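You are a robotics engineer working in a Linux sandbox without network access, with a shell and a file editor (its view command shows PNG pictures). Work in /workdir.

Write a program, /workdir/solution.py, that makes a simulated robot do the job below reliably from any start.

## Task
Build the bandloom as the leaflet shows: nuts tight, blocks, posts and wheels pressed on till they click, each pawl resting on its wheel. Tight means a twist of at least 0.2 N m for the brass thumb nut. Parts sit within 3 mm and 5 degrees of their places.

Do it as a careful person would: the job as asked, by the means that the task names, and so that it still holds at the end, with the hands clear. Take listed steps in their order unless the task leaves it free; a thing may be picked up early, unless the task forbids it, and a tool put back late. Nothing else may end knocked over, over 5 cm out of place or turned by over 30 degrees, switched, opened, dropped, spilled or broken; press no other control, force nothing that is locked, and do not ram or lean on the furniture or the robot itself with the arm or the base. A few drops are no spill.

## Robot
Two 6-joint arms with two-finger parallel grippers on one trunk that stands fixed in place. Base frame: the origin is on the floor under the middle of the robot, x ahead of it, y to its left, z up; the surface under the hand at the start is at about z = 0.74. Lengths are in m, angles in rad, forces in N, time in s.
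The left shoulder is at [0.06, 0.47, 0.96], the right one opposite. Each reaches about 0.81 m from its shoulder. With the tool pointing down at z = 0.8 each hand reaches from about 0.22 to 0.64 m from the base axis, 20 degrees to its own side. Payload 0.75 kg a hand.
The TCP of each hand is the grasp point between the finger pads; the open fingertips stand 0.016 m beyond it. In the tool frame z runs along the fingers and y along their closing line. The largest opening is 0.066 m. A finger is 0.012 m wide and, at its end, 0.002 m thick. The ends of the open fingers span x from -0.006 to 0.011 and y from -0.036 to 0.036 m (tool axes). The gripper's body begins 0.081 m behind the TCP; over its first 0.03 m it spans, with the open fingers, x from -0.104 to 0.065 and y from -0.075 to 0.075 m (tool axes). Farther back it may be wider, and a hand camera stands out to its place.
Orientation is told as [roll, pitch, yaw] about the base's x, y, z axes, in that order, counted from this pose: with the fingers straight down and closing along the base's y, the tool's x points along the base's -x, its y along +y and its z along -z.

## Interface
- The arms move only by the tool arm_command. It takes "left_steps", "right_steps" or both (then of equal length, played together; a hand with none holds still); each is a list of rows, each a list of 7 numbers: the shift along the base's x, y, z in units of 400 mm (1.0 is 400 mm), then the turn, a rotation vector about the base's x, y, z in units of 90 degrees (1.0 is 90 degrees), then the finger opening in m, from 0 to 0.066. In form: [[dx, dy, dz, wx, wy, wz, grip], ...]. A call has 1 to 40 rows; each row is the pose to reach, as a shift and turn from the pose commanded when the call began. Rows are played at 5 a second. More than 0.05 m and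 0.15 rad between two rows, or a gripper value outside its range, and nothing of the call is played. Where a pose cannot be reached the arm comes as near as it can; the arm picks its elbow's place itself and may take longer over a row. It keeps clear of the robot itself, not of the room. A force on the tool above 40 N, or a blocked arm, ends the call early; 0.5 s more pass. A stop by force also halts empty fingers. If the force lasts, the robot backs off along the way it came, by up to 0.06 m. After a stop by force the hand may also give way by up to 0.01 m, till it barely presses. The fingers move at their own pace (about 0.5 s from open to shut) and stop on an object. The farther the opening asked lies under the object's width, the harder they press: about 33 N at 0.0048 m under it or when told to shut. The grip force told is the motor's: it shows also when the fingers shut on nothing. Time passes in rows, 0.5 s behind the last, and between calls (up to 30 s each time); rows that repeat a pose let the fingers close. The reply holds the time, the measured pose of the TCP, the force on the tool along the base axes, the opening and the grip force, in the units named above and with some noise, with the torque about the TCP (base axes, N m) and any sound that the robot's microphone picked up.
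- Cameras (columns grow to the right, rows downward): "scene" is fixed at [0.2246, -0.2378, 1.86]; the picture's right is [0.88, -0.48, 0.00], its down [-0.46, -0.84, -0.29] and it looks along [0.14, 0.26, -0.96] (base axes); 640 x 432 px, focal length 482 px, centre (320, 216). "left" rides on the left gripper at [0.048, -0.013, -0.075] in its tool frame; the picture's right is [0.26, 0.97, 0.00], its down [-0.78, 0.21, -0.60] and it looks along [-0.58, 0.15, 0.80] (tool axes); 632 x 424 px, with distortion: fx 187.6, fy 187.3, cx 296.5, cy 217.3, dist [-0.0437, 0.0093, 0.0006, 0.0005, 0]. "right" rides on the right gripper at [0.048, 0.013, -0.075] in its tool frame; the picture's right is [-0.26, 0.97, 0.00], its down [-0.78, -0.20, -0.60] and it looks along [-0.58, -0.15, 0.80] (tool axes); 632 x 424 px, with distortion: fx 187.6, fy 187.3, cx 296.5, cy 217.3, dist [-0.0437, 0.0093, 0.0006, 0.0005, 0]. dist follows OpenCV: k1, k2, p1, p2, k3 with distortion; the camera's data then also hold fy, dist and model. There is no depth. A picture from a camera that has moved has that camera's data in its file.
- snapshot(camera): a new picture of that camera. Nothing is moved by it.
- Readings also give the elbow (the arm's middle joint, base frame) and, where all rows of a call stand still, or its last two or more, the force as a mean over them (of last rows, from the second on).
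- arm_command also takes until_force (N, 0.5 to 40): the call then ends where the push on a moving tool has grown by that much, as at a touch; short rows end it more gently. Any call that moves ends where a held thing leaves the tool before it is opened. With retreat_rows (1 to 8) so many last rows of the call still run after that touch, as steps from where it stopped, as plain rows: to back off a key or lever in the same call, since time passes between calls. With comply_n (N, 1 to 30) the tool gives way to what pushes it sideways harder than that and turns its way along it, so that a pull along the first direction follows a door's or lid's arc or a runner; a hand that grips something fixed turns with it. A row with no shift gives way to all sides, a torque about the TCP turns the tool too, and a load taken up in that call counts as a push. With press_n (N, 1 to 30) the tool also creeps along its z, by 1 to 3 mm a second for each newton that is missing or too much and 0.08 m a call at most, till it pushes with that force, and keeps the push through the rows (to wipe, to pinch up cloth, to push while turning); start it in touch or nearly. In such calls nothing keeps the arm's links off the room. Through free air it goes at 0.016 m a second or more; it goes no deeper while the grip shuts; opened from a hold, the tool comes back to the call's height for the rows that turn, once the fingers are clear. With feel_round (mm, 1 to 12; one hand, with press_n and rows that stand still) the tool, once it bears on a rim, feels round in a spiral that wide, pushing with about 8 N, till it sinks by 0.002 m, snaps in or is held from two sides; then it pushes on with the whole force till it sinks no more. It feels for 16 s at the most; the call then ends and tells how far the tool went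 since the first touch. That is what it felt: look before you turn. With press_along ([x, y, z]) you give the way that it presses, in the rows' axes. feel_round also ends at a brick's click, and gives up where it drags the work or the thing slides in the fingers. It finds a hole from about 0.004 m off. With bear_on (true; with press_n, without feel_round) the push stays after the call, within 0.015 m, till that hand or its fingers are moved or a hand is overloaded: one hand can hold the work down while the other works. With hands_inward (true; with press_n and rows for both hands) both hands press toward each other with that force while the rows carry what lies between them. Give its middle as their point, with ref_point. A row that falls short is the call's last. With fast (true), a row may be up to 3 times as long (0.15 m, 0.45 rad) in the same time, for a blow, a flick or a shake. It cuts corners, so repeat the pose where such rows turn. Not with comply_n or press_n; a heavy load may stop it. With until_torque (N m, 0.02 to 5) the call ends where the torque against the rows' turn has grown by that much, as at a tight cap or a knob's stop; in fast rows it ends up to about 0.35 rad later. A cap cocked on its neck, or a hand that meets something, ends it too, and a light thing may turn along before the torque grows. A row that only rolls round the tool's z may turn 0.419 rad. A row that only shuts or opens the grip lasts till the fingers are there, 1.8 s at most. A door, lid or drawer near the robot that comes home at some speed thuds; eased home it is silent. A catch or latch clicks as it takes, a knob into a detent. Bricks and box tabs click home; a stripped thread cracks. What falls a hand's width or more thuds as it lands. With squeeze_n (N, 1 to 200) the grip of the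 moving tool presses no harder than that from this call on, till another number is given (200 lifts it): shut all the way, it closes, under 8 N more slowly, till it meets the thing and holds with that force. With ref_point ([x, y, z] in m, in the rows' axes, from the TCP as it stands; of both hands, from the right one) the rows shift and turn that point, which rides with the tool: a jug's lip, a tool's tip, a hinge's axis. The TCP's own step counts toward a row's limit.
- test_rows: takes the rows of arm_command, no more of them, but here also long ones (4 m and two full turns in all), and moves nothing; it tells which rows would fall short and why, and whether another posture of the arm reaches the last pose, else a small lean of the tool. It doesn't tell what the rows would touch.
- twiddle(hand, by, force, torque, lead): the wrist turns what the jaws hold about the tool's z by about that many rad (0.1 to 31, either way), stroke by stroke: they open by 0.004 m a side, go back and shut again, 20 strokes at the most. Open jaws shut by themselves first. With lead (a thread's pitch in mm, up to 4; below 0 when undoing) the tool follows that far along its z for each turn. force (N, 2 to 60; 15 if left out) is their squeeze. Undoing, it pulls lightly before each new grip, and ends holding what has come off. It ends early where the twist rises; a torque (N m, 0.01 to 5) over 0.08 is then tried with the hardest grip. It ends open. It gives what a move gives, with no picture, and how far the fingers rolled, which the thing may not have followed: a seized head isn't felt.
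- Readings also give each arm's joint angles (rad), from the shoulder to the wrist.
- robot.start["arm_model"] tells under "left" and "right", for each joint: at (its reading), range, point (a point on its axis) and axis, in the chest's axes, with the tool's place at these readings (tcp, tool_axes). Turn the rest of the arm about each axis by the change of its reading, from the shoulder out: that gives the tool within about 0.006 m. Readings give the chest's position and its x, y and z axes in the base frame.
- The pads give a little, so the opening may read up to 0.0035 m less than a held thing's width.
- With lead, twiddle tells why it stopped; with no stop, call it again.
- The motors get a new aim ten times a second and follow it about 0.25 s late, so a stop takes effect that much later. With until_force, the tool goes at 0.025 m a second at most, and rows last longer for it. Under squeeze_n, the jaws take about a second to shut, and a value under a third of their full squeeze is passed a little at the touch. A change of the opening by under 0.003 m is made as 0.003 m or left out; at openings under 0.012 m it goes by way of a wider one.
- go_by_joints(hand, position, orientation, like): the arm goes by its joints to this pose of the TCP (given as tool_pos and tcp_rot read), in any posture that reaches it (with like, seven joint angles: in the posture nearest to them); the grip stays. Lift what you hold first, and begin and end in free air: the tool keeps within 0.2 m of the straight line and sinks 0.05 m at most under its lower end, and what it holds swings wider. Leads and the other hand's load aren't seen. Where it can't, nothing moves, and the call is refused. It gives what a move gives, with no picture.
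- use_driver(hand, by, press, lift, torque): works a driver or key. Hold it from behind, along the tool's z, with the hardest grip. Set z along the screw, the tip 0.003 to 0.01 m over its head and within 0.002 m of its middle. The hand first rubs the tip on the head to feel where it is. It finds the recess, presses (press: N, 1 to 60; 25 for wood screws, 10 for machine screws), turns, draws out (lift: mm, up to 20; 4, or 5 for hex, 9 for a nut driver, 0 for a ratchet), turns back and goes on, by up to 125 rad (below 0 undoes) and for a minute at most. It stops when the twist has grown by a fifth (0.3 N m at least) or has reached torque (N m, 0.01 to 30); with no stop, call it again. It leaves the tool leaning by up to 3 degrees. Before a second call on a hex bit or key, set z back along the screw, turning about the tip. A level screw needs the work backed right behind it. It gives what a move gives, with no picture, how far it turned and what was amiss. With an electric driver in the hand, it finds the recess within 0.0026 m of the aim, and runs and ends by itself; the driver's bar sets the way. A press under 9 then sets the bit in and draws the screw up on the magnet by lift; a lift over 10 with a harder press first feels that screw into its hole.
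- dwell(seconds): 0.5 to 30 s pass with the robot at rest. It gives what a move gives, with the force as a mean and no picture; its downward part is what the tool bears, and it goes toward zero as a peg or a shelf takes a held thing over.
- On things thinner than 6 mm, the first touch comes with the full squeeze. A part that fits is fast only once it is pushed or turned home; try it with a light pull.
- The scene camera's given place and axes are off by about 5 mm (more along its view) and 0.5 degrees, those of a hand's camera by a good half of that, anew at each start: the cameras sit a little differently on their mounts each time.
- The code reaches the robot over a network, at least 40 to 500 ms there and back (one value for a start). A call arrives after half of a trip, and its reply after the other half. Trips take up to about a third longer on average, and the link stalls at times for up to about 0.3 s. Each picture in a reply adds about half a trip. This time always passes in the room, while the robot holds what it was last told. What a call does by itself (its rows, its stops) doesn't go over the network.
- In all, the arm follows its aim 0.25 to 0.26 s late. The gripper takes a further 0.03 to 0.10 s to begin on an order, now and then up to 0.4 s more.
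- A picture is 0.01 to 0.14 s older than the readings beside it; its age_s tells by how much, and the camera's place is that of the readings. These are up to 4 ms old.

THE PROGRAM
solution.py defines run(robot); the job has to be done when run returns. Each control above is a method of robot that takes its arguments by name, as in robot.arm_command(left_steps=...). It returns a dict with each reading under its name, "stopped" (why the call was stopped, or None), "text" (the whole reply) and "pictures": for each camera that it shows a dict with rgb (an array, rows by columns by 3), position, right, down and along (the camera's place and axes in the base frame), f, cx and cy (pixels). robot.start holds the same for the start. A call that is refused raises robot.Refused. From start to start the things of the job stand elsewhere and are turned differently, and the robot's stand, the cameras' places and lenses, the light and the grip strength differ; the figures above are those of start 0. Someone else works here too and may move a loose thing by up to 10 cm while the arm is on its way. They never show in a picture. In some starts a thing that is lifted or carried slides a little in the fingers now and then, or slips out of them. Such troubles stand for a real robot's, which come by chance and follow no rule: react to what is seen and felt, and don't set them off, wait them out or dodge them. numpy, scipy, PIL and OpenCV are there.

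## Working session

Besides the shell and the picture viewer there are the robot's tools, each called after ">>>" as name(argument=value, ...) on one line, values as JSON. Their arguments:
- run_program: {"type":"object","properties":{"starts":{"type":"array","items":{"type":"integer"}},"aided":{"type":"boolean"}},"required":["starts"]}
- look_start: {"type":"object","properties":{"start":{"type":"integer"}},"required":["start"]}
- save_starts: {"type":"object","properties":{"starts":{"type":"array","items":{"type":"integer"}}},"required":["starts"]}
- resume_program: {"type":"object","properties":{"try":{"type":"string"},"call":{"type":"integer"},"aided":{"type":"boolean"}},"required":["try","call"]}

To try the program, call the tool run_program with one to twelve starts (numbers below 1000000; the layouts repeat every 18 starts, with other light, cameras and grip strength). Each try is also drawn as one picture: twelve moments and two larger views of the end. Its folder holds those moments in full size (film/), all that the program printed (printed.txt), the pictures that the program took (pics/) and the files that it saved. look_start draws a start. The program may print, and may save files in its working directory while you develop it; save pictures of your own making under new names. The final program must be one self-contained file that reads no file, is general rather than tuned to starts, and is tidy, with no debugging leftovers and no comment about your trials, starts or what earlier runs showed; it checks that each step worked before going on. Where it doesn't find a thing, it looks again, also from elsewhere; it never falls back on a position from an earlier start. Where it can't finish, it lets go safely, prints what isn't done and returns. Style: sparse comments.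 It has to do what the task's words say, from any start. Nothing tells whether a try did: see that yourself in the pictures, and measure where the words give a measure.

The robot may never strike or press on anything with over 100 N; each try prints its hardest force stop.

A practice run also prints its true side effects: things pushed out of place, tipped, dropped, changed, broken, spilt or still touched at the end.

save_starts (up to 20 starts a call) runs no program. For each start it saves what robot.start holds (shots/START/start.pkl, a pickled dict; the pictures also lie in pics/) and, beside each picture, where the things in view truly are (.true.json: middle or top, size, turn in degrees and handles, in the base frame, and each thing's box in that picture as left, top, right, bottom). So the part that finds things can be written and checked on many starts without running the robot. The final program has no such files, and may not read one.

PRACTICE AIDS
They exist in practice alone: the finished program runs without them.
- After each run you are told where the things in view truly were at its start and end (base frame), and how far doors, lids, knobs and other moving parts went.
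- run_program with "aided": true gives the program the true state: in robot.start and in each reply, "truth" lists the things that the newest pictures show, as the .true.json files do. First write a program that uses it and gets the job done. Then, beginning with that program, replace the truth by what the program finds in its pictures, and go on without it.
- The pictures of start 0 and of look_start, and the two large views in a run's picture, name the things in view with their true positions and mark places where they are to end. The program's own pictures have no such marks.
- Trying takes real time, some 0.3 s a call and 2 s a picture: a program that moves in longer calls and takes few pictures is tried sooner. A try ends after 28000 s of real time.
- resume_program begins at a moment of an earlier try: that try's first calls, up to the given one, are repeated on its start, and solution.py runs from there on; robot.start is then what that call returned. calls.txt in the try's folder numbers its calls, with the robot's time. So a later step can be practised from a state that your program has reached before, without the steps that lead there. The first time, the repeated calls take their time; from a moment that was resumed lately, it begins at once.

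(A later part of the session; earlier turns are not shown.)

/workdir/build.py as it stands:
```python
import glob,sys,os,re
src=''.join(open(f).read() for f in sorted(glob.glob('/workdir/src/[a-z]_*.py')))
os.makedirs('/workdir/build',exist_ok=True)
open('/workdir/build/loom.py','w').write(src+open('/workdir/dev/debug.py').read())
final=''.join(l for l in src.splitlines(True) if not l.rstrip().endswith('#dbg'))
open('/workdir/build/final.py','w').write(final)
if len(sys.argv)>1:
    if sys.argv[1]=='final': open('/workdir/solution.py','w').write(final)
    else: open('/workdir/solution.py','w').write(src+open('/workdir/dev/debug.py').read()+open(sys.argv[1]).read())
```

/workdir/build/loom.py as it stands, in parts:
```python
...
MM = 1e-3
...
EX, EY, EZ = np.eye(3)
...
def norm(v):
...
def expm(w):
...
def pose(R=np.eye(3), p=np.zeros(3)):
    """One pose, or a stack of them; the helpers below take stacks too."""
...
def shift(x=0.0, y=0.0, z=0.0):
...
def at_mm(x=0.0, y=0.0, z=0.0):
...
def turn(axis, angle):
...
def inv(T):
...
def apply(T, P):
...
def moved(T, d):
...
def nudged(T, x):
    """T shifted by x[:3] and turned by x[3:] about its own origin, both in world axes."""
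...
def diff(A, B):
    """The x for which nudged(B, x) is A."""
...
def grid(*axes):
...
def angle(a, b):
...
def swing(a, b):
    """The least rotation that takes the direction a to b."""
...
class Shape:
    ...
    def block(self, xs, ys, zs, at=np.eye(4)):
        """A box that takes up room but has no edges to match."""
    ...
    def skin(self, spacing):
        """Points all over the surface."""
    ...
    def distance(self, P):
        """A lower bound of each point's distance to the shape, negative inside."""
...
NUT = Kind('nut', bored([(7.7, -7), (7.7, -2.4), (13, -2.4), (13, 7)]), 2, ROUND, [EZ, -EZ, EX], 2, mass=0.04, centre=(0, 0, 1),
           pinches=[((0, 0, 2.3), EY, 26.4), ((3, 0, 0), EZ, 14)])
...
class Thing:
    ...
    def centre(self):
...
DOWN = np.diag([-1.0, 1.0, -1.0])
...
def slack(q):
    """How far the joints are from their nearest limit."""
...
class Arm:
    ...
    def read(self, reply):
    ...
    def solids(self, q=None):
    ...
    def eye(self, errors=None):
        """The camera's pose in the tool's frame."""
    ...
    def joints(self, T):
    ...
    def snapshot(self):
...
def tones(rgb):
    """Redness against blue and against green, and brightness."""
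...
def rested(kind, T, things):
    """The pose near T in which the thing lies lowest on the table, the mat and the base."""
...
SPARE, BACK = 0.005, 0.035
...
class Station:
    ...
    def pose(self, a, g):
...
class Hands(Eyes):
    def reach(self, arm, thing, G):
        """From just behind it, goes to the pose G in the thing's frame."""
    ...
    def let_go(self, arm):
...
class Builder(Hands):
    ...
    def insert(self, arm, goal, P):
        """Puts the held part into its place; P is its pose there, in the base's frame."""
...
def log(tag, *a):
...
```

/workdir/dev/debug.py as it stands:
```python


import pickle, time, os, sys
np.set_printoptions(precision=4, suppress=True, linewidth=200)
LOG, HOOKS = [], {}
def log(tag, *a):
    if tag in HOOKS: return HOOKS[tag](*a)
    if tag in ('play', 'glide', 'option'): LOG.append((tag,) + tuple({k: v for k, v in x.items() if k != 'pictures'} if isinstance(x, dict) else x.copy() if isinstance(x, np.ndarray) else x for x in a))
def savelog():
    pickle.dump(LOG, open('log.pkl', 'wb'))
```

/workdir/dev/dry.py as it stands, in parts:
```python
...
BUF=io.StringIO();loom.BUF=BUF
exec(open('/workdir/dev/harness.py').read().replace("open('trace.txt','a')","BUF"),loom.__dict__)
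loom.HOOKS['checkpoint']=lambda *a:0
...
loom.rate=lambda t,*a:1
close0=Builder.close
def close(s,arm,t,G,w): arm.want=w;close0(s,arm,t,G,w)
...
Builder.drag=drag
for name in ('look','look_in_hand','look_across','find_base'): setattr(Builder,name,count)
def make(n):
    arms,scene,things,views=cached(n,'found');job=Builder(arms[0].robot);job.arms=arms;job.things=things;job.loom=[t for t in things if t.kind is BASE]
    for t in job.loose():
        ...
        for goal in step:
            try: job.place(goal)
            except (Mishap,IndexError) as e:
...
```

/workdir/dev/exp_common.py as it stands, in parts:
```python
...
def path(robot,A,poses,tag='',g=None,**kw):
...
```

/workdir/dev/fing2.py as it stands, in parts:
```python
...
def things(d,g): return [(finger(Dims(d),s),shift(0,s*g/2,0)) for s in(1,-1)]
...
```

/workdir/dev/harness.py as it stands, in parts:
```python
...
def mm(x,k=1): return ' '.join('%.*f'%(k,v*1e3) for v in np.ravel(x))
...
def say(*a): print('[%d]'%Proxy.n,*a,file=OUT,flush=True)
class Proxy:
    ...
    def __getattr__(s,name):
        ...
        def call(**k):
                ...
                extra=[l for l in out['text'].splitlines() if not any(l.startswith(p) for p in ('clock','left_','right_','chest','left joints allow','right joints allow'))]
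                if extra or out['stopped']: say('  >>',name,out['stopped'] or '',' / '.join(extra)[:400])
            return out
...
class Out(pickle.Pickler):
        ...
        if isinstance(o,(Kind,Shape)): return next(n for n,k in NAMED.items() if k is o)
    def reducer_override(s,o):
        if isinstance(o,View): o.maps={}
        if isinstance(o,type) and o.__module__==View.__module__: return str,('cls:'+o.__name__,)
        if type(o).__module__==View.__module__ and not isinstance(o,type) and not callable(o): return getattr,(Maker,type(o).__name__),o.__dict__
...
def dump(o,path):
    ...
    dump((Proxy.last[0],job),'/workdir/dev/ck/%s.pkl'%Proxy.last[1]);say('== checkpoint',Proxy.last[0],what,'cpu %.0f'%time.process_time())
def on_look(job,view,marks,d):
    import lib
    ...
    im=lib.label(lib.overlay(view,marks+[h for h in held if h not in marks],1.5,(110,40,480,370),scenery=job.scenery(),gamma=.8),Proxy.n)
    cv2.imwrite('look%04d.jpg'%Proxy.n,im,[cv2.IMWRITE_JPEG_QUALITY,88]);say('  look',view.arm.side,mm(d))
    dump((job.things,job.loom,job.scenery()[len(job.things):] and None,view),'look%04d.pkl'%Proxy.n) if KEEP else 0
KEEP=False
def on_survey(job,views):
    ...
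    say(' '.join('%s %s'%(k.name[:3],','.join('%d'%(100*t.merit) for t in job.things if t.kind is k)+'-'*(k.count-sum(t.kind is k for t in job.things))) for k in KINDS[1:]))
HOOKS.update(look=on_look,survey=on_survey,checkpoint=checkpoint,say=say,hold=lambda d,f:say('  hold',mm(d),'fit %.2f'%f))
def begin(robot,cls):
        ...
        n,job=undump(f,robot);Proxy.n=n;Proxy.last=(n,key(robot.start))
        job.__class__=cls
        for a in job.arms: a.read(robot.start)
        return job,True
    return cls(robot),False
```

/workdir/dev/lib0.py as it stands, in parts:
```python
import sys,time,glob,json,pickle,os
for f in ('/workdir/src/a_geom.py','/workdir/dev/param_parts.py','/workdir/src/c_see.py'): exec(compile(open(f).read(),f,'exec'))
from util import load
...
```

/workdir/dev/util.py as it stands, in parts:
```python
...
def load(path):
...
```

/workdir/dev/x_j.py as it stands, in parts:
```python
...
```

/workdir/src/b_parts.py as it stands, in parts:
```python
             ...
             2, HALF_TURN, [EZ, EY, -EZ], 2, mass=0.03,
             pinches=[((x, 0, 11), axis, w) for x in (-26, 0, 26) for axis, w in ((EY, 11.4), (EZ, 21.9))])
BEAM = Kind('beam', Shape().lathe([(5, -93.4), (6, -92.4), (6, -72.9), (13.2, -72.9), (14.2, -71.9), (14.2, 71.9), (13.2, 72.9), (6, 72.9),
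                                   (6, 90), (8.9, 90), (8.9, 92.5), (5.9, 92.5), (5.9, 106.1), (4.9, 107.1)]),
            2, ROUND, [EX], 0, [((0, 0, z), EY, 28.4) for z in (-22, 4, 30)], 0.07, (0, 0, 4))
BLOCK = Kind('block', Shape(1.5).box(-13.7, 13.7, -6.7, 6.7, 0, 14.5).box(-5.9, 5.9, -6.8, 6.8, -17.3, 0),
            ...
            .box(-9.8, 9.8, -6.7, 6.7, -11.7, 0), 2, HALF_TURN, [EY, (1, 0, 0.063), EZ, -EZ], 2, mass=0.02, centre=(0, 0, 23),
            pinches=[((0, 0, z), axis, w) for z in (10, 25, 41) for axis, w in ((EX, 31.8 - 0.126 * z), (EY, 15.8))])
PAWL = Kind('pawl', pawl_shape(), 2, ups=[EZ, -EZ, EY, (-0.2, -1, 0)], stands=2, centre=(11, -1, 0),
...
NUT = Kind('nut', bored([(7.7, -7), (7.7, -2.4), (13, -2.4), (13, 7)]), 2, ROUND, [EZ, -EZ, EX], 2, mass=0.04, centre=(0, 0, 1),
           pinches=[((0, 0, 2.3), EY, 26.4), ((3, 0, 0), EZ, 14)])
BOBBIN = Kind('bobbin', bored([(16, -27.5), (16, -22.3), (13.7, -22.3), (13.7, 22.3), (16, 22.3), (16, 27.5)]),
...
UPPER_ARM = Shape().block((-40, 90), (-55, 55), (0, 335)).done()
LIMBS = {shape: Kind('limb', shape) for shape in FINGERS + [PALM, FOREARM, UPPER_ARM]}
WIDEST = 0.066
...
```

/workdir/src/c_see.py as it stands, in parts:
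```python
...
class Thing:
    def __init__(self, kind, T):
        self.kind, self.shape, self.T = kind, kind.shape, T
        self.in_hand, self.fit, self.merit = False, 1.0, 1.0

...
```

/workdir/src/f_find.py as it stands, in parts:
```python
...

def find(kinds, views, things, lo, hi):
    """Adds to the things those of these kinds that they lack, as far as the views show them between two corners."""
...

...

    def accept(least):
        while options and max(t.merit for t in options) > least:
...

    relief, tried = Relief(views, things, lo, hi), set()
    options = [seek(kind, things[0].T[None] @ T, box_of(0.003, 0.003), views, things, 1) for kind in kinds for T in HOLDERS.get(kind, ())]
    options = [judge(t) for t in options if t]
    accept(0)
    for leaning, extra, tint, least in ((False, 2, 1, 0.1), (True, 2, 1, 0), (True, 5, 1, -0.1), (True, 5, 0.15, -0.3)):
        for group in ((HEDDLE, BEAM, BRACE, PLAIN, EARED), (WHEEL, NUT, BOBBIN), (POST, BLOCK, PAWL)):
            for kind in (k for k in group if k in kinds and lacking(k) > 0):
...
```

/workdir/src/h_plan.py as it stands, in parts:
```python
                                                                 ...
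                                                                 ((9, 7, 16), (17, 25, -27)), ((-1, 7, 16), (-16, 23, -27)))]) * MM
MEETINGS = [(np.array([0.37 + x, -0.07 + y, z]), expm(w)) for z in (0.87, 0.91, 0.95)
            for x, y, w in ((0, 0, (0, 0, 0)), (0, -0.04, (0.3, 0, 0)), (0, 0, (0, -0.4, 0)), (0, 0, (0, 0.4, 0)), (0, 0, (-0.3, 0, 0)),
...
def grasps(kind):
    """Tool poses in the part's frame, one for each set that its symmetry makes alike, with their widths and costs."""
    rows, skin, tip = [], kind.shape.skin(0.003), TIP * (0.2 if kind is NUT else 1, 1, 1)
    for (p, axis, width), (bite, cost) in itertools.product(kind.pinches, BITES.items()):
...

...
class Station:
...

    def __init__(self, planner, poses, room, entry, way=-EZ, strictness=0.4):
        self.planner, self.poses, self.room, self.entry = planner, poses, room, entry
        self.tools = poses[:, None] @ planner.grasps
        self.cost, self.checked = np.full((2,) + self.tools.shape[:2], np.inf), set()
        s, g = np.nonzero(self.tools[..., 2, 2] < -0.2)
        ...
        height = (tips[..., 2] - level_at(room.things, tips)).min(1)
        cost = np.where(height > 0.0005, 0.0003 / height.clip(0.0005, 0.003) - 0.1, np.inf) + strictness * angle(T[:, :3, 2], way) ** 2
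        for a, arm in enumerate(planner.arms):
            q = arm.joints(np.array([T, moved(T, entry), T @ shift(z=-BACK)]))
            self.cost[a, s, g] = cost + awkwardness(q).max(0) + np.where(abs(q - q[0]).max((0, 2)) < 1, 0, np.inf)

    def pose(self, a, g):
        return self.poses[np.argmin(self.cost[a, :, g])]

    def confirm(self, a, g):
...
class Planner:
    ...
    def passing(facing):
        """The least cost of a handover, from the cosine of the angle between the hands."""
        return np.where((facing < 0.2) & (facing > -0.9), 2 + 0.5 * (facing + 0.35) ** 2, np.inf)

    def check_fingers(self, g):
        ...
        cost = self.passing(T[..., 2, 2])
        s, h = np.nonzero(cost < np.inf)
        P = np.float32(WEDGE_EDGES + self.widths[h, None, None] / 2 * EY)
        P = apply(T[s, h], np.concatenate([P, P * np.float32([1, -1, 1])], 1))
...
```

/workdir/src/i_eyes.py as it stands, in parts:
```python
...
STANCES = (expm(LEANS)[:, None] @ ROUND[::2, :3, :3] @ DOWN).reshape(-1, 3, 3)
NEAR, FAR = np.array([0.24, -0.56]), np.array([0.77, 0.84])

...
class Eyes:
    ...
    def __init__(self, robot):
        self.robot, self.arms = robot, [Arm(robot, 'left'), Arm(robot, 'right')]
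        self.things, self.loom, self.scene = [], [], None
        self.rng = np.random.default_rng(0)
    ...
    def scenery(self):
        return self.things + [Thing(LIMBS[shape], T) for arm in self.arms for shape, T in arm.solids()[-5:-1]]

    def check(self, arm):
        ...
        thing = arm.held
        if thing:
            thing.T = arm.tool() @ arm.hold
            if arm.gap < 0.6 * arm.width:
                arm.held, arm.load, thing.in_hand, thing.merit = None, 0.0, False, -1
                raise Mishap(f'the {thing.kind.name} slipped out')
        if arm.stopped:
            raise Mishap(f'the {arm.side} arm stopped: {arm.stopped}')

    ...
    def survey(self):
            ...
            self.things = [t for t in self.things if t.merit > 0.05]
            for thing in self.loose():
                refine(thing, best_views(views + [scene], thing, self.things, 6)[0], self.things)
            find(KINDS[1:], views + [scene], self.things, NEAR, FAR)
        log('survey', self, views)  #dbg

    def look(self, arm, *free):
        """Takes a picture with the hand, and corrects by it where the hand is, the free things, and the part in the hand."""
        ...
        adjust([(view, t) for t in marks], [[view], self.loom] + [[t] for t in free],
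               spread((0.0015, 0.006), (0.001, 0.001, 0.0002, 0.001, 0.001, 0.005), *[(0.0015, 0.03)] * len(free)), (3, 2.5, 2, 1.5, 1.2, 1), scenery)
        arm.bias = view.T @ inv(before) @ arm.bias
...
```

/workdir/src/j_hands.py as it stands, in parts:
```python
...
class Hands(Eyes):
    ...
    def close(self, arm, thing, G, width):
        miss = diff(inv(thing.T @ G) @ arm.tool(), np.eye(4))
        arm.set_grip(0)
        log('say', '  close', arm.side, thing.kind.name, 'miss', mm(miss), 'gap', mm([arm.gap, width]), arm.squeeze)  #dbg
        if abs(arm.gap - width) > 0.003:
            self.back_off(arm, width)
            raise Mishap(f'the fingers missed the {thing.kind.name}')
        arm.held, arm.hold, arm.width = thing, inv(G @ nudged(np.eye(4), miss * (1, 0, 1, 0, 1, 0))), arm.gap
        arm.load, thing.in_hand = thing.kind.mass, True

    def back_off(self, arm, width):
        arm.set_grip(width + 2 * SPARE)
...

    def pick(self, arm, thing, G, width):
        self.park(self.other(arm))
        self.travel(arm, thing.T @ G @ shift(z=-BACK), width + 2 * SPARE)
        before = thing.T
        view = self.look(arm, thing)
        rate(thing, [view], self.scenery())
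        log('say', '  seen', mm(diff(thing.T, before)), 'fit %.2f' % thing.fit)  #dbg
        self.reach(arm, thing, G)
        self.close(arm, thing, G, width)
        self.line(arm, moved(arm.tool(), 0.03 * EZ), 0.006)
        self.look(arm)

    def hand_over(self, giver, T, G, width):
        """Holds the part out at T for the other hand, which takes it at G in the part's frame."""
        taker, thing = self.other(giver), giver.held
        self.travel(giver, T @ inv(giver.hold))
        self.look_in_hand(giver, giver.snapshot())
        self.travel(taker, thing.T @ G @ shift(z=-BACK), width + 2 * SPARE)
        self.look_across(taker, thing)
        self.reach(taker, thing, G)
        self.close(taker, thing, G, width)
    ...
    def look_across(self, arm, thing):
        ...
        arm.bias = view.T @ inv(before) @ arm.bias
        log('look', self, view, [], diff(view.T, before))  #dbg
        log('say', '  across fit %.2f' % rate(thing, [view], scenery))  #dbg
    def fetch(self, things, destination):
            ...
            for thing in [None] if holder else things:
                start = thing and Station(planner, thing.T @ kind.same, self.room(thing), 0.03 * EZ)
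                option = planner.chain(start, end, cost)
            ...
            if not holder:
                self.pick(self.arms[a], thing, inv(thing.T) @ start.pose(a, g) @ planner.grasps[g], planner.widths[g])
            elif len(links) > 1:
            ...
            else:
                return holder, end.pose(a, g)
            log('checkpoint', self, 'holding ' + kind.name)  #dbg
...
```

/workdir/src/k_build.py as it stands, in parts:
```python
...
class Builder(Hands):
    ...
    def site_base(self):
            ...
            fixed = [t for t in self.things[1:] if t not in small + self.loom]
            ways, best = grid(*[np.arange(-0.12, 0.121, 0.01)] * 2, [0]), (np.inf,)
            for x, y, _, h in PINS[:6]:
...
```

```bash
cd /workdir; python - <<'E'
s=open('src/i_eyes.py').read()
s=s.replace("        return self.things + [Thing(LIMBS[shape], T) for arm in self.arms for shape, T in arm.solids()[-5:-1]]",
"        return self.things + [Thing(LIMBS[shape], T) for arm in self.arms for shape, T in [(RAIL, arm.tool())] + hand_solids(arm.tool(), arm.gap)[1:]]")
open('src/i_eyes.py','w').write(s)
s=open('src/b_parts.py').read()
s=s.replace("FINGERS + [PALM, FOREARM, UPPER_ARM]}","FINGERS + [RAIL]}")
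open('src/b_parts.py','w').write(s)
s=open('src/k_build.py').read()
s=s.replace("grid(*[np.arange(-0.12, 0.121, 0.01)] * 2, [0])","grid(*[np.arange(-12, 13) * 0.01] * 2, [0])")
open('src/k_build.py','w').write(s)
E
python build.py dev/x_j.py; cat > dev/v.py <<'E'
import sys,cv2,glob
from mont import mont
d=sorted(glob.glob('/workdir/runs/%03d_*'%int(sys.argv[1].split(':')[0])))
d=d[0] if ':' not in sys.argv[1] else [x for x in d if x.endswith('start'+sys.argv[1].split(':')[1])][0]
ims=[cv2.imread('%s/look%04d.jpg'%(d,int(n))) for n in sys.argv[2:]]
mont(ims,'/tmp/a.png',3 if len(ims)!=4 else 2)
E
```

```text
(no output)
```

>>> resume_program(try="020_start0", call=61)

```text
start 0: the program ran to its end; ended at 221 s after 8 calls; force stops 0; side effects: none; picture: runs/023_start0/film.png
truly, at the start (base frame, m): band loom base middle [0.53, 0.092, 0.779], turned -90.0 degrees; eared loom side middle [0.431, 0.501, 0.793], turned 174.0 degrees; plain loom side middle [0.495, 0.367, 0.786], turned 180.0 degrees; notched brace middle [0.559, -0.226, 0.76], turned 0.0 degrees; round warp beam middle [0.558, -0.109, 0.771], turned -90.0 degrees; notched brace middle [0.593, -0.264, 0.76], turned -4.0 degrees; round warp beam middle [0.558, -0.171, 0.771], turned -90.0 degrees; orange pawl middle [0.357, -0.269, 0.755], turned 180.0 degrees; orange pawl middle [0.394, -0.363, 0.752], turned -107.0 degrees; white rigid heddle middle [0.555, 0.289, 0.794], turned -90.0 degrees; yellow weft bobbin middle [0.444, -0.389, 0.755], turned 178.0 degrees; brass thumb nut middle [0.359, 0.233, 0.756], turned 171.0 degrees; brass thumb nut middle [0.311, 0.344, 0.749], turned 175.0 degrees; black ratchet wheel middle [0.313, 0.107, 0.762], turned 105.0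 degrees; black ratchet wheel middle [0.334, -0.192, 0.763], turned -144.0 degrees; bearing block middle [0.38, -0.073, 0.756], turned 170.0 degrees
truly, at the end (base frame, m): band loom base middle [0.53, 0.092, 0.779], turned -90.0 degrees; eared loom side middle [0.431, 0.501, 0.793], turned 174.0 degrees; plain loom side middle [0.495, 0.367, 0.786], turned 180.0 degrees; notched brace middle [0.559, -0.226, 0.76], turned 0.0 degrees; round warp beam middle [0.558, -0.109, 0.771], turned -90.0 degrees; notched brace middle [0.593, -0.264, 0.76], turned -4.0 degrees; round warp beam middle [0.558, -0.171, 0.771], turned -90.0 degrees; orange pawl middle [0.357, -0.269, 0.755], turned 180.0 degrees; orange pawl middle [0.394, -0.363, 0.752], turned -107.0 degrees; white rigid heddle middle [0.555, 0.289, 0.794], turned -90.0 degrees; yellow weft bobbin middle [0.444, -0.389, 0.755], turned 178.0 degrees; brass thumb nut middle [0.36, 0.233, 0.756], turned 168.0 degrees; brass thumb nut middle [0.311, 0.344, 0.749], turned 175.0 degrees; black ratchet wheel middle [0.313, 0.107, 0.762], turned 105.0 degrees; black ratchet wheel middle [0.334, -0.192, 0.763], turned -144.0 degrees; bearing block middle [0.38, -0.073, 0.756], turned 170.0 degrees
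```

```bash
cd /workdir/runs/023_start0; cut -c1-150 trace.txt | head -8; tail -1 trace.txt; cd ../../dev; cp ../runs/023_start0/look0063.jpg /tmp/1.jpg; python -c "
import cv2;from mont import mont
mont([cv2.imread(f) for f in ('/tmp/1.jpg','../runs/022_start0/look0071.jpg','../runs/022_start0/look0101.jpg')],'/tmp/a.png',3)"
```

```text
[61] site 7.037496822151095 0 -61 21 -80 30 0 stretch 95.58603243934024 3.7811554727804073 ['nut', 'wheel', 'block']
[61] plan nut 0.1 ['L26']
[63]   look left 0.4 0.5 -0.0 0.6 1.2 -0.7
[63]   seen -1.0 -0.7 -2.6 -20.9 9.6 1.3 fit 0.61
[68]   close left nut miss -0.2 0.2 0.6 -0.5 -2.9 1.9 gap 23.9 26.4 32.6
[69]   >> arm_command stopped in row 7 (left hand): the held thing left the tool; the commanded pose is now the measured one stopped in row 7 (left ha
[69] ^^^^^^^^^^^^^^^^^^^^^
  File "solution.py", line 1810, in put_aside
```

View /tmp/a.png

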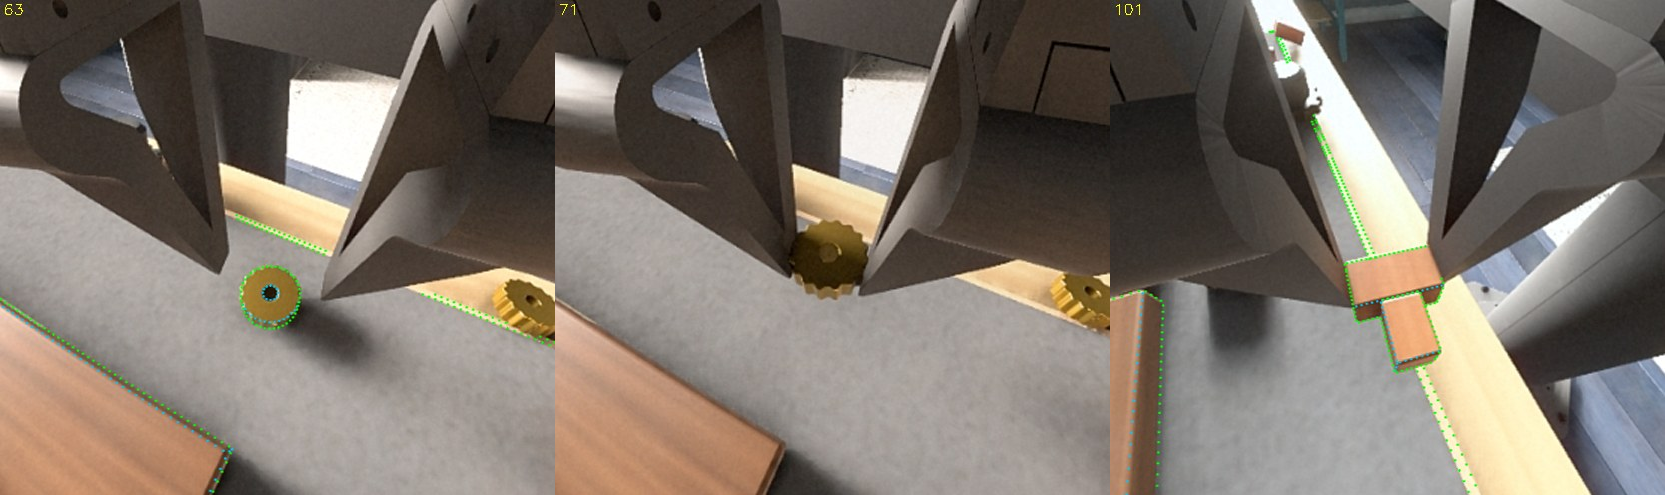

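```bash
cd /workdir/dev; python - <<'E'
import pickle,numpy as np
L=pickle.load(open('../runs/023_start0/log.pkl','rb'))
for e in L[-4:]:
    if e[0]=='play': print([l for l in e[4]['text'].splitlines() if not l.startswith(('right','chest','left_elb','left_joint'))])
E
```

```text
['clock: 216.8', 'left_tool_pos: [0.3575, 0.2295, 0.7657]', 'left_tcp_rot: [-0.014, 0.052, -3.006]', 'left_contact_force: [0.2, -0.2, 0.3]', 'left_ft_torque: [0.01, 0.03, -0.07]', 'left_finger_gap: 0.0361', 'left_grasp_force: 0.0', "left joints allow a turn about the tool's z of: [0.698, -5.236]"]
['clock: 218.3', 'left_tool_pos: [0.3584, 0.2299, 0.766]', 'left_tcp_rot: [-0.016, 0.056, -3.007]', 'left_contact_force: [1.5, -1.0, 1.3]', 'left_mean force: [1.26, -0.85, -0.05]', 'left_ft_torque: [0.03, 0.04, -0.04]', 'left_finger_gap: 0.0239', 'left_grasp_force: 32.6', "left joints allow a turn about the tool's z of: [0.698, -5.236]"]
['clock: 220.6', 'left_tool_pos: [0.3588, 0.2305, 0.7915]', 'left_tcp_rot: [-0.018, 0.059, -3.005]', 'left_contact_force: [-0.5, 0.7, 0.1]', 'left_ft_torque: [-0.03, 0.0, -0.01]', 'left_finger_gap: 0.0', 'left_grasp_force: 25.3', "left joints allow a turn about the tool's z of: [0.698, -5.236]", 'stopped in row 7 (left hand): the held thing left the tool; the commanded pose is now the measured one']
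```

```bash
cd /workdir; python - <<'E'
s=open('src/i_eyes.py').read()
s=s.replace("*[(0.0015, 0.03)] * len(free))","*[(0.001, 0.001, 0.0004, 0.02, 0.02, 0.04)] * len(free))")
open('src/i_eyes.py','w').write(s)
s=open('dev/harness.py').read()
s=s.replace("dump((job.things,job.loom,job.scenery()[len(job.things):] and None,view),","dump((job,view),").replace("KEEP=False","KEEP=True")
s=s.replace("' / '.join(extra)[:400])","' / '.join(l for l in extra if l!=out['stopped'])[:400])")
s=s.replace("    def reducer_override(s,o):\n","    def reducer_override(s,o):\n        if isinstance(o,np.random.Generator): return np.random.default_rng,(int(o.bit_generator.state['state']['state']%1000),)\n")
open('dev/harness.py','w').write(s)
E
cat > dev/x_g.py <<'E'
exec(open('/workdir/dev/harness.py').read())
def run(robot):
    job,resumed=begin(robot,Builder);L=job.arms[0]
    nut=max(job.loose(NUT),key=lambda t:t.centre[0])
    try:
      for x,bite in [(4,4),(4,4),(1,4),(-2,4),(7,4),(4,1),(4,7),(1,7),(-4,4),(9,4),(0,4),(0,1)]:
        R=expm(EZ*2.0)@DOWN;R=swing(-EZ,-nut.T[:3,2])@R
        G=inv(nut.T)@pose(R,apply(nut.T,(0,0,.0023)))@at_mm(-x,0,bite-15.8)
        job.travel(L,nut.T@G@shift(z=-BACK),.036);b=nut.T;job.look(L,nut);say('x',x,'bite',bite,'moved',mm(diff(nut.T,b)),nut.centre)
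        job.reach(L,nut,G);T=L.tool()
        try:
            job.close(L,nut,G,.024);job.line(L,moved(T,EZ*.03),.006);g=L.gap;job.look(L);say('   lifted gap',mm([g]),'in hand',mm(apply(L.hold,(0,0,.0023))))
            job.line(L,T,.005,push=-3*EZ);job.let_go(L);nut.T=rested(NUT,nut.T,job.things)
        except Mishap as e:
            say('   FAIL',str(e)[:60]);L.held=None;nut.in_hand=False;nut.T=b;L.stopped=None
    except Exception: say(traceback.format_exc()[-900:])
E
python build.py dev/x_g.py
```

```text
(no output)
```

>>> resume_program(try="020_start0", call=61)

```text
start 0: the program ran to its end; ended at 436 s after 137 calls; force stops 0; side effects: none; picture: runs/024_start0/film.png
truly, at the start (base frame, m): band loom base middle [0.53, 0.092, 0.779], turned -90.0 degrees; eared loom side middle [0.431, 0.501, 0.793], turned 174.0 degrees; plain loom side middle [0.495, 0.367, 0.786], turned 180.0 degrees; notched brace middle [0.559, -0.226, 0.76], turned 0.0 degrees; round warp beam middle [0.558, -0.109, 0.771], turned -90.0 degrees; notched brace middle [0.593, -0.264, 0.76], turned -4.0 degrees; round warp beam middle [0.558, -0.171, 0.771], turned -90.0 degrees; orange pawl middle [0.357, -0.269, 0.755], turned 180.0 degrees; orange pawl middle [0.394, -0.363, 0.752], turned -107.0 degrees; white rigid heddle middle [0.555, 0.289, 0.794], turned -90.0 degrees; yellow weft bobbin middle [0.444, -0.389, 0.755], turned 178.0 degrees; brass thumb nut middle [0.359, 0.233, 0.756], turned 171.0 degrees; brass thumb nut middle [0.311, 0.344, 0.749], turned 175.0 degrees; black ratchet wheel middle [0.313, 0.107, 0.762], turned 105.0 degrees; black ratchet wheel middle [0.334, -0.192, 0.763], turned -144.0 degrees; bearing block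 middle [0.38, -0.073, 0.756], turned 170.0 degrees
truly, at the end (base frame, m): band loom base middle [0.53, 0.092, 0.779], turned -90.0 degrees; eared loom side middle [0.431, 0.501, 0.793], turned 174.0 degrees; plain loom side middle [0.495, 0.367, 0.786], turned 180.0 degrees; notched brace middle [0.559, -0.226, 0.76], turned 0.0 degrees; round warp beam middle [0.558, -0.109, 0.771], turned -90.0 degrees; notched brace middle [0.593, -0.264, 0.76], turned -4.0 degrees; round warp beam middle [0.558, -0.171, 0.771], turned -90.0 degrees; orange pawl middle [0.357, -0.269, 0.755], turned 180.0 degrees; orange pawl middle [0.394, -0.363, 0.752], turned -107.0 degrees; white rigid heddle middle [0.555, 0.289, 0.794], turned -90.0 degrees; yellow weft bobbin middle [0.444, -0.389, 0.755], turned 178.0 degrees; brass thumb nut middle [0.349, 0.233, 0.756], turned -178.0 degrees; brass thumb nut middle [0.311, 0.344, 0.749], turned 175.0 degrees; black ratchet wheel middle [0.313, 0.107, 0.762], turned 105.0 degrees; black ratchet wheel middle [0.334, -0.192, 0.763], turned -144.0 degrees; bearing block middle [0.38, -0.073, 0.756], turned 170.0 degrees
```

```bash
cd /workdir/runs/024_start0; grep -v -E "look (left|right)" trace.txt | cut -c1-110
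```

```text
[63] x 4 bite 4 moved -0.1 -0.3 -0.4 -2.2 5.9 -0.1 [0.3601 0.2305 0.7551]
[68]   close left nut miss 0.8 -0.5 -0.2 2.0 3.8 4.4 gap 25.5 24.0 32.9
[70]   hold -0.6 0.5 2.4 9.4 10.5 -1.9 fit 0.63
[70]    lifted gap 25.5 in hand 2.5 0.5 14.5
[75] x 4 bite 4 moved 1.7 -0.3 -0.5 -0.1 7.7 -4.6 [0.3592 0.2321 0.7558]
[79]   close left nut miss -0.2 0.1 0.3 -1.6 -1.4 -1.3 gap 25.5 24.0 33.0
[80]   >> arm_command stopped in row 7 (left hand): the held thing left the tool; the commanded pose is now th
[80]    FAIL the nut slipped out
[82] x 1 bite 4 moved 2.5 -1.3 -0.4 -4.5 2.4 3.0 [0.3599 0.2311 0.7559]
[88]   close left nut miss -0.1 0.5 1.0 -3.7 -3.1 -6.2 gap 23.9 24.0 32.9
[90]   hold -0.0 0.7 1.6 10.8 35.2 -8.2 fit 0.62
[90]    lifted gap 23.9 in hand 1.0 0.7 12.4
[95] x -2 bite 4 moved 1.6 0.5 -0.6 -4.4 10.5 -3.9 [0.3589 0.2305 0.7557]
[99]   close left nut miss -0.2 -0.6 -0.3 2.5 4.0 -5.0 gap 23.9 24.0 33.3
[101]   hold 0.2 0.8 1.4 16.4 14.5 -16.5 fit 0.63
[101]    lifted gap 23.9 in hand -1.7 0.9 13.5
[106] x 7 bite 4 moved 1.6 1.2 -0.4 -5.8 7.5 -0.0 [0.3579 0.2319 0.7559]
[110]   close left nut miss -0.4 0.7 -0.1 -2.0 -3.3 -1.7 gap 23.9 24.0 32.8
[112]   hold 0.0 0.7 1.6 11.4 15.4 8.4 fit 0.60
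[112]    lifted gap 23.9 in hand 7.4 0.7 13.4
[117] x 4 bite 1 moved 1.1 0.3 -0.4 -2.4 5.9 -1.0 [0.357  0.2323 0.7558]
[123]   close left nut miss -0.3 -0.2 0.2 0.3 -0.1 5.9 gap 23.9 24.0 32.7
[125]   hold -0.2 0.6 2.1 3.2 -8.9 0.9 fit 0.60
[125]    lifted gap 23.9 in hand 4.1 0.6 16.6
[130] x 4 bite 7 moved 1.3 0.1 -0.4 -4.4 5.6 -0.9 [0.3562 0.2307 0.7558]
[135]   close left nut miss -0.3 -0.6 -0.6 1.0 -2.5 3.7 gap 23.9 24.0 33.0
[137]   hold 0.0 0.6 1.6 11.8 31.6 0.6 fit 0.62
[137]    lifted gap 23.9 in hand 4.2 0.6 11.1
[142] x 1 bite 7 moved 1.2 -0.6 -0.4 -9.1 9.2 -1.6 [0.3559 0.2295 0.7558]
[146]   close left nut miss 0.2 0.4 0.9 0.1 2.3 -0.1 gap 23.9 24.0 33.2
[148]   hold -0.3 0.6 1.6 13.5 22.7 -7.8 fit 0.63
[148]    lifted gap 23.9 in hand 0.4 0.6 9.5
[153] x -4 bite 4 moved 0.6 0.6 -0.4 -7.0 3.2 -1.1 [0.3555 0.2292 0.7559]
[158]   close left nut miss 0.1 -0.2 0.7 0.4 0.2 -0.3 gap 23.9 24.0 33.8
[160]   hold -0.2 0.9 1.9 7.4 26.9 -24.8 fit 0.68
[160]    lifted gap 23.9 in hand -4.4 1.0 13.0
[165] x 9 bite 4 moved 1.0 1.7 -0.5 -0.2 6.0 -2.7 [0.3535 0.2313 0.7558]
[169]   close left nut miss -0.0 0.7 -0.7 -1.9 -0.9 -2.8 gap 23.9 24.0 33.3
[171]   hold 0.4 0.5 1.7 3.7 7.7 10.5 fit 0.61
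[171]    lifted gap 23.9 in hand 9.5 0.6 14.2
[176] x 0 bite 4 moved 1.0 0.0 -0.3 -3.0 2.8 1.1 [0.3521 0.2315 0.7559]
[180]   close left nut miss -0.6 -0.3 0.2 1.1 0.6 -0.4 gap 23.9 24.0 33.2
[182]   hold -0.4 0.7 2.6 12.5 26.9 -8.9 fit 0.64
[182]    lifted gap 23.9 in hand 0.2 0.7 14.2
[187] x 0 bite 1 moved 1.7 0.1 -0.4 -4.6 2.7 0.8 [0.3514 0.2318 0.7559]
[193]   close left nut miss 0.3 0.2 0.3 -2.1 0.8 -0.5 gap 23.9 24.0 32.8
[195]   hold -0.4 0.8 2.2 11.8 21.7 -13.2 fit 0.64
[195]    lifted gap 23.9 in hand -0.7 0.8 16.6
```

```bash
cd /workdir; python - <<'E'
def edit(f,*pairs):
    s=open(f).read()
    for a,b in zip(pairs[::2],pairs[1::2]):
        assert s.count(a)==1,(f,a,s.count(a))
        s=s.replace(a,b)
    open(f,'w').write(s)
open('dev/ed.py','w').write('''def edit(f,*pairs):
    f='/workdir/'+f;s=open(f).read()
    for a,b in zip(pairs[::2],pairs[1::2]):
        assert s.count(a)==1,(f,a,s.count(a))
        s=s.replace(a,b)
    open(f,'w').write(s)
def span(f,a,b,new):
    f='/workdir/'+f;s=open(f).read();assert s.count(a)==1,(f,a,s.count(a))
    i=s.index(a);j=s.index(b,i+1) if b else len(s)
    open(f,'w').write(s[:i]+new+s[j:])
''')
import sys;sys.path.insert(0,'dev');from ed import *
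edit('src/b_parts.py',"for x in (-26, 0, 26) for axis, w in ((EY, 11.4)","for x in (-50, -24, 0, 24, 50) for axis, w in ((EY, 11.4)",
"for z in (10, 25, 41) for","for z in (9, 24, 40, 55) for","((0, 0, 2.3), EY, 26.4)","((0, 0, 2.3), EY, 25)",
"for z in (-22, 4, 30)]","for z in (-40, -18, 4, 26, 48)]")
edit('src/c_see.py',"self.in_hand, self.fit, self.merit = False, 1.0, 1.0","self.in_hand, self.lost, self.fit, self.merit = False, False, 1.0, 1.0")
edit('src/f_find.py',"def find(kinds, views, things, lo, hi):","def find(kinds, views, things, lo, hi, doubt=0.3):",
"            accept(least)","            accept(max(least, -doubt))",
"    for leaning, extra, tint, least in ((False, 2, 1, 0.1), (True, 2, 1, 0), (True, 5, 1, -0.1), (True, 5, 0.15, -0.3)):\n",
"    for leaning, extra, tint, least in ((False, 2, 1, 0.1), (True, 2, 1, 0), (True, 5, 1, -0.1), (True, 5, 0.15, -0.3))[:2 + 2 * (doubt > 0)]:\n",
"for kind in kinds for T in HOLDERS.get(kind, ())]","for kind in kinds for T in HOLDERS.get(kind, ())\n               if lacking(kind) > 0 and ((lo < (things[0].T @ T)[:2, 3]) & (hi > (things[0].T @ T)[:2, 3])).all()]")
edit('src/h_plan.py',"tip = [], kind.shape.skin(0.003), TIP * (0.2 if kind is NUT else 1, 1, 1)","tip = [], kind.shape.skin(0.003), TIP * (0.2 if kind is NUT else 0.8, 1, 1)",
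'''    def __init__(self, planner, poses, room, entry, way=-EZ, strictness=0.4):
        self.planner, self.poses, self.room, self.entry = planner, poses, room, entry
        self.tools = poses[:, None] @ planner.grasps
''','''    def __init__(self, planner, poses, room, entry, way=-EZ, strictness=0.4, skews=(0,)):
        self.planner, self.room, self.entry = planner, room, entry
        self.poses, skews = np.tile(poses, (len(skews), 1, 1)), np.repeat(skews, len(poses))
        self.tools = self.poses[:, None] @ planner.grasps @ (pose(p=TIP) @ turn(EX, skews) @ pose(p=-TIP))[:, None]
''',
"+ strictness * angle(T[:, :3, 2], way) ** 2\n","+ strictness * angle(T[:, :3, 2], way) ** 2\n        cost += 8 * abs(skews[s])\n",
'''    def pose(self, a, g):
        return self.poses[np.argmin(self.cost[a, :, g])]
''','''    def best(self, a, g):
        """The poses of the part and of the tool."""
        s = np.argmin(self.cost[a, :, g])
        return self.poses[s], self.tools[s, g]
''',
"        return np.where((facing < 0.2) & (facing > -0.9), 2 + 0.5 * (facing + 0.35) ** 2, np.inf)",
"        return np.where((facing < 0.7) & (facing > -0.9), 2 + 0.5 * (facing + 0.3) ** 2, np.inf)",
'''        s, h = np.nonzero(cost < np.inf)
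        P =''','''        s, h = np.nonzero(np.isfinite(cost) & (T[..., 2, 2] > -0.15))
        cost[s, h] += tightness(PALM.distance(apply(T[s, h], PALM_POINTS).reshape(-1, 3)).reshape(len(s), -1).min(1, initial=1) - 0.011)
        s, h = np.nonzero(cost < np.inf)
        P =''',
"MEETINGS = [","PALM_POINTS = np.float32(np.r_[grid((-25, 28), (-75, -35, 35, 75), [-70]), grid((-118, -70), (-24, 24), [-88]), grid([67], (-25, 25), [-70])] * MM)\nMEETINGS = [")
span('src/i_eyes.py','    def look(self, arm, *free):',None,'''    def align(self, views, *free):
        """Fits the views, the loom and the free things to one another, and notes the things that aren't where they were."""
        marks = [t for t in self.things if t.kind in (SHEET, BASE) or t in free or t.kind in KINDS and not t.in_hand and not t.lost
                 and min(norm(t.centre - v.T[:3, 3]) for v in views) < 0.12 + t.shape.radius]
        prior = spread(*[(0.0015, 0.006)] * len(views), (0.001, 0.001, 0.0002, 0.001, 0.001, 0.005), *[RESTING] * len(free))
        fits = adjust([(v, t) for t in marks for v in views], [[v] for v in views] + [self.loom] + [[t] for t in free], prior,
                      (3, 2.5, 2, 1.5, 1.2, 1), self.scenery())[2].reshape(len(marks), len(views), 2)
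        for thing, (count, fit) in zip(marks, np.swapaxes(fits, 1, 2)):
            thing.fit = count @ fit / (count.sum() + 8)
            thing.lost = thing.kind in KINDS[1:] and thing not in self.loom and count.sum() > 30 and thing.fit < 0.2
        log('look', self, views[-1], marks)  #dbg

    def look(self, arm, *free):
        """Takes a picture with the hand, and corrects by it where the hand is, the free things, and the part in the hand."""
        view = arm.snapshot()
        before = view.T
        self.align([view], *free)
        arm.bias = view.T @ inv(before) @ arm.bias
        if arm.held:
            self.look_in_hand(arm, view)
        return view

    def look_in_hand(self, arm, view):
        def fitted(T):
            trial = copy.copy(thing)
            trial.T, R = T, tool[:3, :3]
            motion = np.block([[R, np.cross(R.T, trial.centre - apply(tool, TIP)).T], [0 * R, R]])
            adjust([(view, trial)], [[trial]], motion @ spread(HELD) @ motion.T, (6, 5, 4, 3, 2, 1.5, 1.2, 1), scenery)
            return rate(trial, [view], scenery), trial.T

        thing, tool = arm.held, arm.tool()
        scenery = [t for t in self.scenery() if t is not thing]
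        thing.fit, thing.T = fitted(tool @ arm.hold)
        if thing.fit < 0.55:
            poses = tool @ pose(expm(grid((0, -0.2, 0.2), np.arange(-0.64, 0.65, 0.08), [0])), TIP) @ pose(p=-TIP) @ arm.hold
            shifts = grid(np.arange(-5, 6), [0], np.arange(-5, 6)) * 0.0025 @ tool[:3, :3].T
            scores = edge_scores(view, thing.shape, poses, shifts, 3, 80)
            fit, T = max((fitted(moved(poses[i], shifts[np.argmax(scores[i])])) for i in np.argsort(-scores.max(1))[:5]), key=lambda x: x[0])
            thing.fit, thing.T = (fit, T) if fit > thing.fit + 0.08 else (thing.fit, thing.T)
        log('hold', self, view, diff(inv(tool) @ thing.T, arm.hold), thing.fit)  #dbg
        arm.hold = inv(tool) @ thing.T

    def lacking(self):
        return [kind for kind in KINDS if sum(t.kind is kind for t in self.things) < kind.count]

    def search(self, kinds, centre, reach, count, doubt):
        """Looks about the centre from several places, for parts of these kinds that are lacking."""
        lo, hi = np.maximum(centre[:2] - reach, NEAR), np.minimum(centre[:2] + reach, FAR)
        spots = grid(*[np.linspace(a, b, int((b - a) / 0.04) + 2) for a, b in zip(lo, hi)], [MAT + 0.005])
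        height, views = MAT + (0.1 if PLAIN in kinds or EARED in kinds else 0.05 if reach < 0.2 else 0.08), []
        for arm in self.arms:
            own = spots[(spots[:, 1] - 0.03) * arm.sign > -0.08] if reach > 0.05 else spots[:99 * bool((centre[1] - 0.03) * arm.sign > 0)]
            views += self.tour(arm, own, int(np.ceil(count * len(own) / len(spots))), height) if len(own) else []
        for view in views:
            self.align([view])
        find(kinds, views + [self.overview()], self.things, lo - 0.05, hi + 0.05, doubt)
        log('say', 'search', [k.name for k in kinds], centre, reach, [(t.centre, round(t.merit, 2)) for t in self.things[-1:] if t.kind in kinds])  #dbg

    def take_stock(self):
        """With both hands out of the way, sees what has moved since the last time, and finds whatever is lost."""
        for arm in self.arms:
            self.park(arm)
        old, self.scene = self.scene, self.overview()
        change = (tones(cv2.blur(self.scene.rgb, (2, 2))) - tones(cv2.blur(old.rgb, (2, 2)))) / np.float32([0.14, 0.1, 0.35])
        for thing in self.loose():
            P = apply(thing.T, thing.shape.skin(0.004))
            P = P[self.scene.open_to(P, in_front(old, thing, self.things)) & old.open_to(P)]
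            if len(P) and thing in self.still and np.mean(abs(sample(change, old.project(P))).max(1) > 1) > 0.45:
                thing.lost = True
        for thing in [t for t in self.loose() if t.lost]:
            log('say', 'lost', thing.kind.name, thing.centre)  #dbg
            self.things.remove(thing)
            missing = sum(t.kind is thing.kind for t in self.things)
            for reach, count, doubt in ((0.03, 3, 0), (0.12, 5, 0.1)):
                if sum(t.kind is thing.kind for t in self.things) == missing:
                    self.search([thing.kind], thing.centre, reach + thing.shape.radius / 2, count, doubt)
        self.still = self.loose()
''')
edit('src/i_eyes.py',"NEAR, FAR = ","RESTING, HELD = (0.001, 0.001, 0.0004, 0.02, 0.02, 0.04), (0.0015, 0.0003, 0.0012, 0.02, 0.05, 0.02)\nNEAR, FAR = ",
"self.things, self.loom, self.scene = [], [], None","self.things, self.loom, self.still, self.scene = [], [], [], None",
"arm.held, arm.load, thing.in_hand, thing.merit = None, 0.0, False, -1","arm.held, arm.load, thing.in_hand, thing.lost = None, 0.0, False, True",
"        log('survey', self, views)  #dbg","        for thing in self.loose():\n            thing.lost = thing.merit < 0.04\n        self.still = self.loose()\n        log('survey', self, views)  #dbg",
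"        if thing:\n            thing.T = arm.tool() @ arm.hold\n            if arm.gap < 0.6 * arm.width:","        if thing:\n            thing.T = arm.tool() @ arm.hold\n            if arm.gap < 0.6 * arm.width or 'left the tool' in str(arm.stopped):",
"        if arm.stopped:\n            raise","        if arm.stopped:\n            raise")
span('src/j_hands.py','    def pick(self','    def hand_over','''    def pick(self, arm, thing, G, width):
        self.park(self.other(arm))
        far = [T for T in thing.T @ G @ pose(p=np.outer((0.085, 0.07, 0.055), -EZ)) if slack(arm.joints(T)) > 0.03][:1]
        for T in far + [None]:
            if T is not None or not far:
                self.travel(arm, thing.T @ G @ shift(z=-BACK) if T is None else T, width + 2 * SPARE)
            else:
                self.line(arm, thing.T @ G @ shift(z=-BACK), 0.02)
            before = thing.T
            self.look(arm, thing)
            log('say', '  seen', mm(diff(thing.T, before)), 'fit %.2f' % thing.fit)  #dbg
            if thing.lost or thing.fit < 0.38 and thing in self.still:
                thing.lost = True
                raise Mishap(f'the {thing.kind.name} is not where it was')
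        self.reach(arm, thing, G)
        self.close(arm, thing, G, width)
        self.line(arm, moved(arm.tool(), 0.03 * EZ), 0.006)
        self.look(arm)

''')
edit('src/j_hands.py',"        log('look', self, view, [], diff(view.T, before))  #dbg","        log('look', self, view, [thing])  #dbg",
"start = thing and Station(planner, thing.T @ kind.same, self.room(thing), 0.03 * EZ)","skews = (0,) if kind.round or kind.mass > 0.03 else (0, -0.15, 0.15, -0.3, 0.3)\n                start = thing and Station(planner, thing.T @ kind.same, self.room(thing), 0.03 * EZ, skews=skews)",
"inv(thing.T) @ start.pose(a, g) @ planner.grasps[g], planner.widths[g])","inv(thing.T) @ start.best(a, g)[1], planner.widths[g])",
"return holder, end.pose(a, g)","return holder, end.best(a, g)[0]",
"            self.back_off(arm, width)\n            raise","            self.back_off(arm, width)\n            thing.lost = not thing.in_hand\n            raise",
'''        miss = diff(inv(thing.T @ G) @ arm.tool(), np.eye(4))
''','''        tip = pose(p=TIP)
        miss = diff(inv(thing.T @ G @ tip) @ arm.tool() @ tip, np.eye(4))
        axis = max((sign * axis for _, axis, _ in thing.kind.pinches for sign in (1, -1)), key=lambda axis: axis @ G[:3, 1])
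        G = G @ tip if thing.kind.round else pose(swing(G[:3, 1], axis) @ G[:3, :3], apply(G, TIP))
''',"inv(G @ nudged(np.eye(4), miss * (1, 0, 1, 0, 1, 0))), arm.gap","tip @ inv(G @ nudged(np.eye(4), miss * (1, 0, 1, 0, 1, 0))), arm.gap",
"        arm.load, thing.in_hand = thing.kind.mass, True\n","        arm.load, thing.in_hand = thing.kind.mass, True\n        self.still = [t for t in self.still if t is not thing]\n")
edit('dev/harness.py',"def on_look(job,view,marks,d):","def on_hold(job,view,d,f):\n    say('  hold',mm(d),'fit %.2f'%f);on_look(job,view,[t for t in job.things if t in job.loom or t.kind is SHEET])\ndef on_look(job,view,marks):",
";say('  look',view.arm.side,mm(d))","","hold=lambda d,f:say('  hold',mm(d),'fit %.2f'%f)","hold=on_hold",
"        job.__class__=cls\n","        job.__class__=cls\n        for k,v in cls(robot).__dict__.items(): job.__dict__.setdefault(k,v)\n        for t in job.things: t.__dict__.setdefault('lost',False)\n")
E
sed -i "s/for name in ('look',/Builder.take_stock=lambda s:[s.park(a) for a in s.arms]\nfor name in ('look',/; s/try: job.place(goal)/try: job.take_stock();job.place(goal)/; s/job.loom=\[t for t in things if t.kind is BASE\]/job.loom=[t for t in things if t.kind is BASE]\n    for a in arms: a.q=a.joints(pose(expm(-1.1*a.sign*EZ)@DOWN,(.18,.23*a.sign,1)))/" dev/dry.py
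python build.py; cd dev; sed -i "s/^close0=Builder.close/route0=loom.route\ndef route(arm,q,room,*a):\n    p=route0(arm,q,room,*a)\n    if p is None: loom.say('NOROUTE slack %.2f'%slack(q),'clear',[round(room.clearance([s]),3) for s in arm.solids(arm.q)[:-1]],[round(room.clearance([s]),3) for s in arm.solids(q)[:-1]],arm.q.round(1),q.round(1))\n    return p\nloom.route=route\nclose0=Builder.close/" dry.py; python dry.py 0; grep -E "plan|FAIL|OUT|NOROUTE" /tmp/dry0.txt | cut -c5- | tr -d "'" | awk '/^plan/{k=$2; if(k==p && ($0 !~ /, / || last ~ /, /) ){last=$0; next}; p=k; last=$0} {print}' | sed 's/np.float64//g' | tr '\n' ';' | cut -c1-2500
```

```text
0 53s 377 4135 173 base [0.449 0.109] -97 str 3.8 site 5 closes 35 oor 0 ['no way for the right arm [ 0.37 -0.11  0.87][-0.5 -0.   0.9]', 'no way for the left arm [ 0.37 -0.07  0.87][0.3 0.  1. ]', 'no way for the left arm [0.45 0.6  0.78][0. 0. 1.]', 'no way for the right arm [ 0.33 -0.2   0.79][-0.  0.  1.]', 'no way for the left arm [0.56 0.28 0.83][ 0. -0.  1.]']
plan nut 0.1 [L25];plan block 0.3 [R27];plan wheel 0.1 [L31];plan plain side 0.2 [L13];plan eared side 0.0 [L13];plan nut 0.5 [L25];plan nut 5.8 [L25, R14, L25];NOROUTE slack 0.74 clear [0.02, 0.02, 0.02, 0.02] [0.02, 0.02, 0.02, 0.02] [ 0.4  0.3  2.1  1.6  0.9 -0.8] [ 1.1 -0.3  2.1 -0.   1.3  0. ];FAIL no way for the right arm;plan brace 3.8 [R11, L11];plan brace 3.2 [R11, L11];NOROUTE slack 0.38 clear [0.02, 0.02, 0.02, 0.02] [0.007, 0.012, 0.012, 0.02] [-1.1 -0.3  2.1  0.   1.4 -0. ] [-0.8  0.8  1.  -0.5  1.2 -1.9];FAIL no way for the left arm;plan beam 2.4 [R28, L28];plan block 3.1 [R12, L13];plan block 4.3 [R12, L13];plan block 3.8 [R12, L13];plan block 3.9 [R27, L13];plan wheel 0.3 [L31];NOROUTE slack 0.29 clear [0.02, 0.02, 0.02, 0.02, 0.02] [0.02, -0.0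, 0.02, 0.02, 0.02] [0.2 0.8 1.4 0.3 1.5 0.4] [-1.3  0.4  2.5  1.7  1.  -2.6];FAIL no way for the left arm;NOROUTE slack 0.35 clear [0.02, 0.02, 0.02, 0.02, 0.02] [0.02, -0.003, 0.02, 0.02, 0.02] [ 1.1  0.7  1.7 -0.6  1.3 -0.7] [ 1.5  0.8  1.3 -0.9  1.1  2. ];FAIL no way for the right arm;plan pawl 3.6 [R17, L8];plan pawl 3.6 [R17, L8];plan post 4.4 [R25, L16];plan post 6.0 [R27, L16];plan bobbin 1.1 [R32];plan heddle 0.2 [L7];NOROUTE slack 0.54 clear [0.013, 0.02, 0.02, 0.02, 0.02] [0.013, 0.02, 0.02, 0.02, 0.02] [-0.4  0.7  1.1  0.   1.3 -0.4] [-0.8  0.6  1.2  0.   1.4 -0.7];FAIL no way for the left arm;
```

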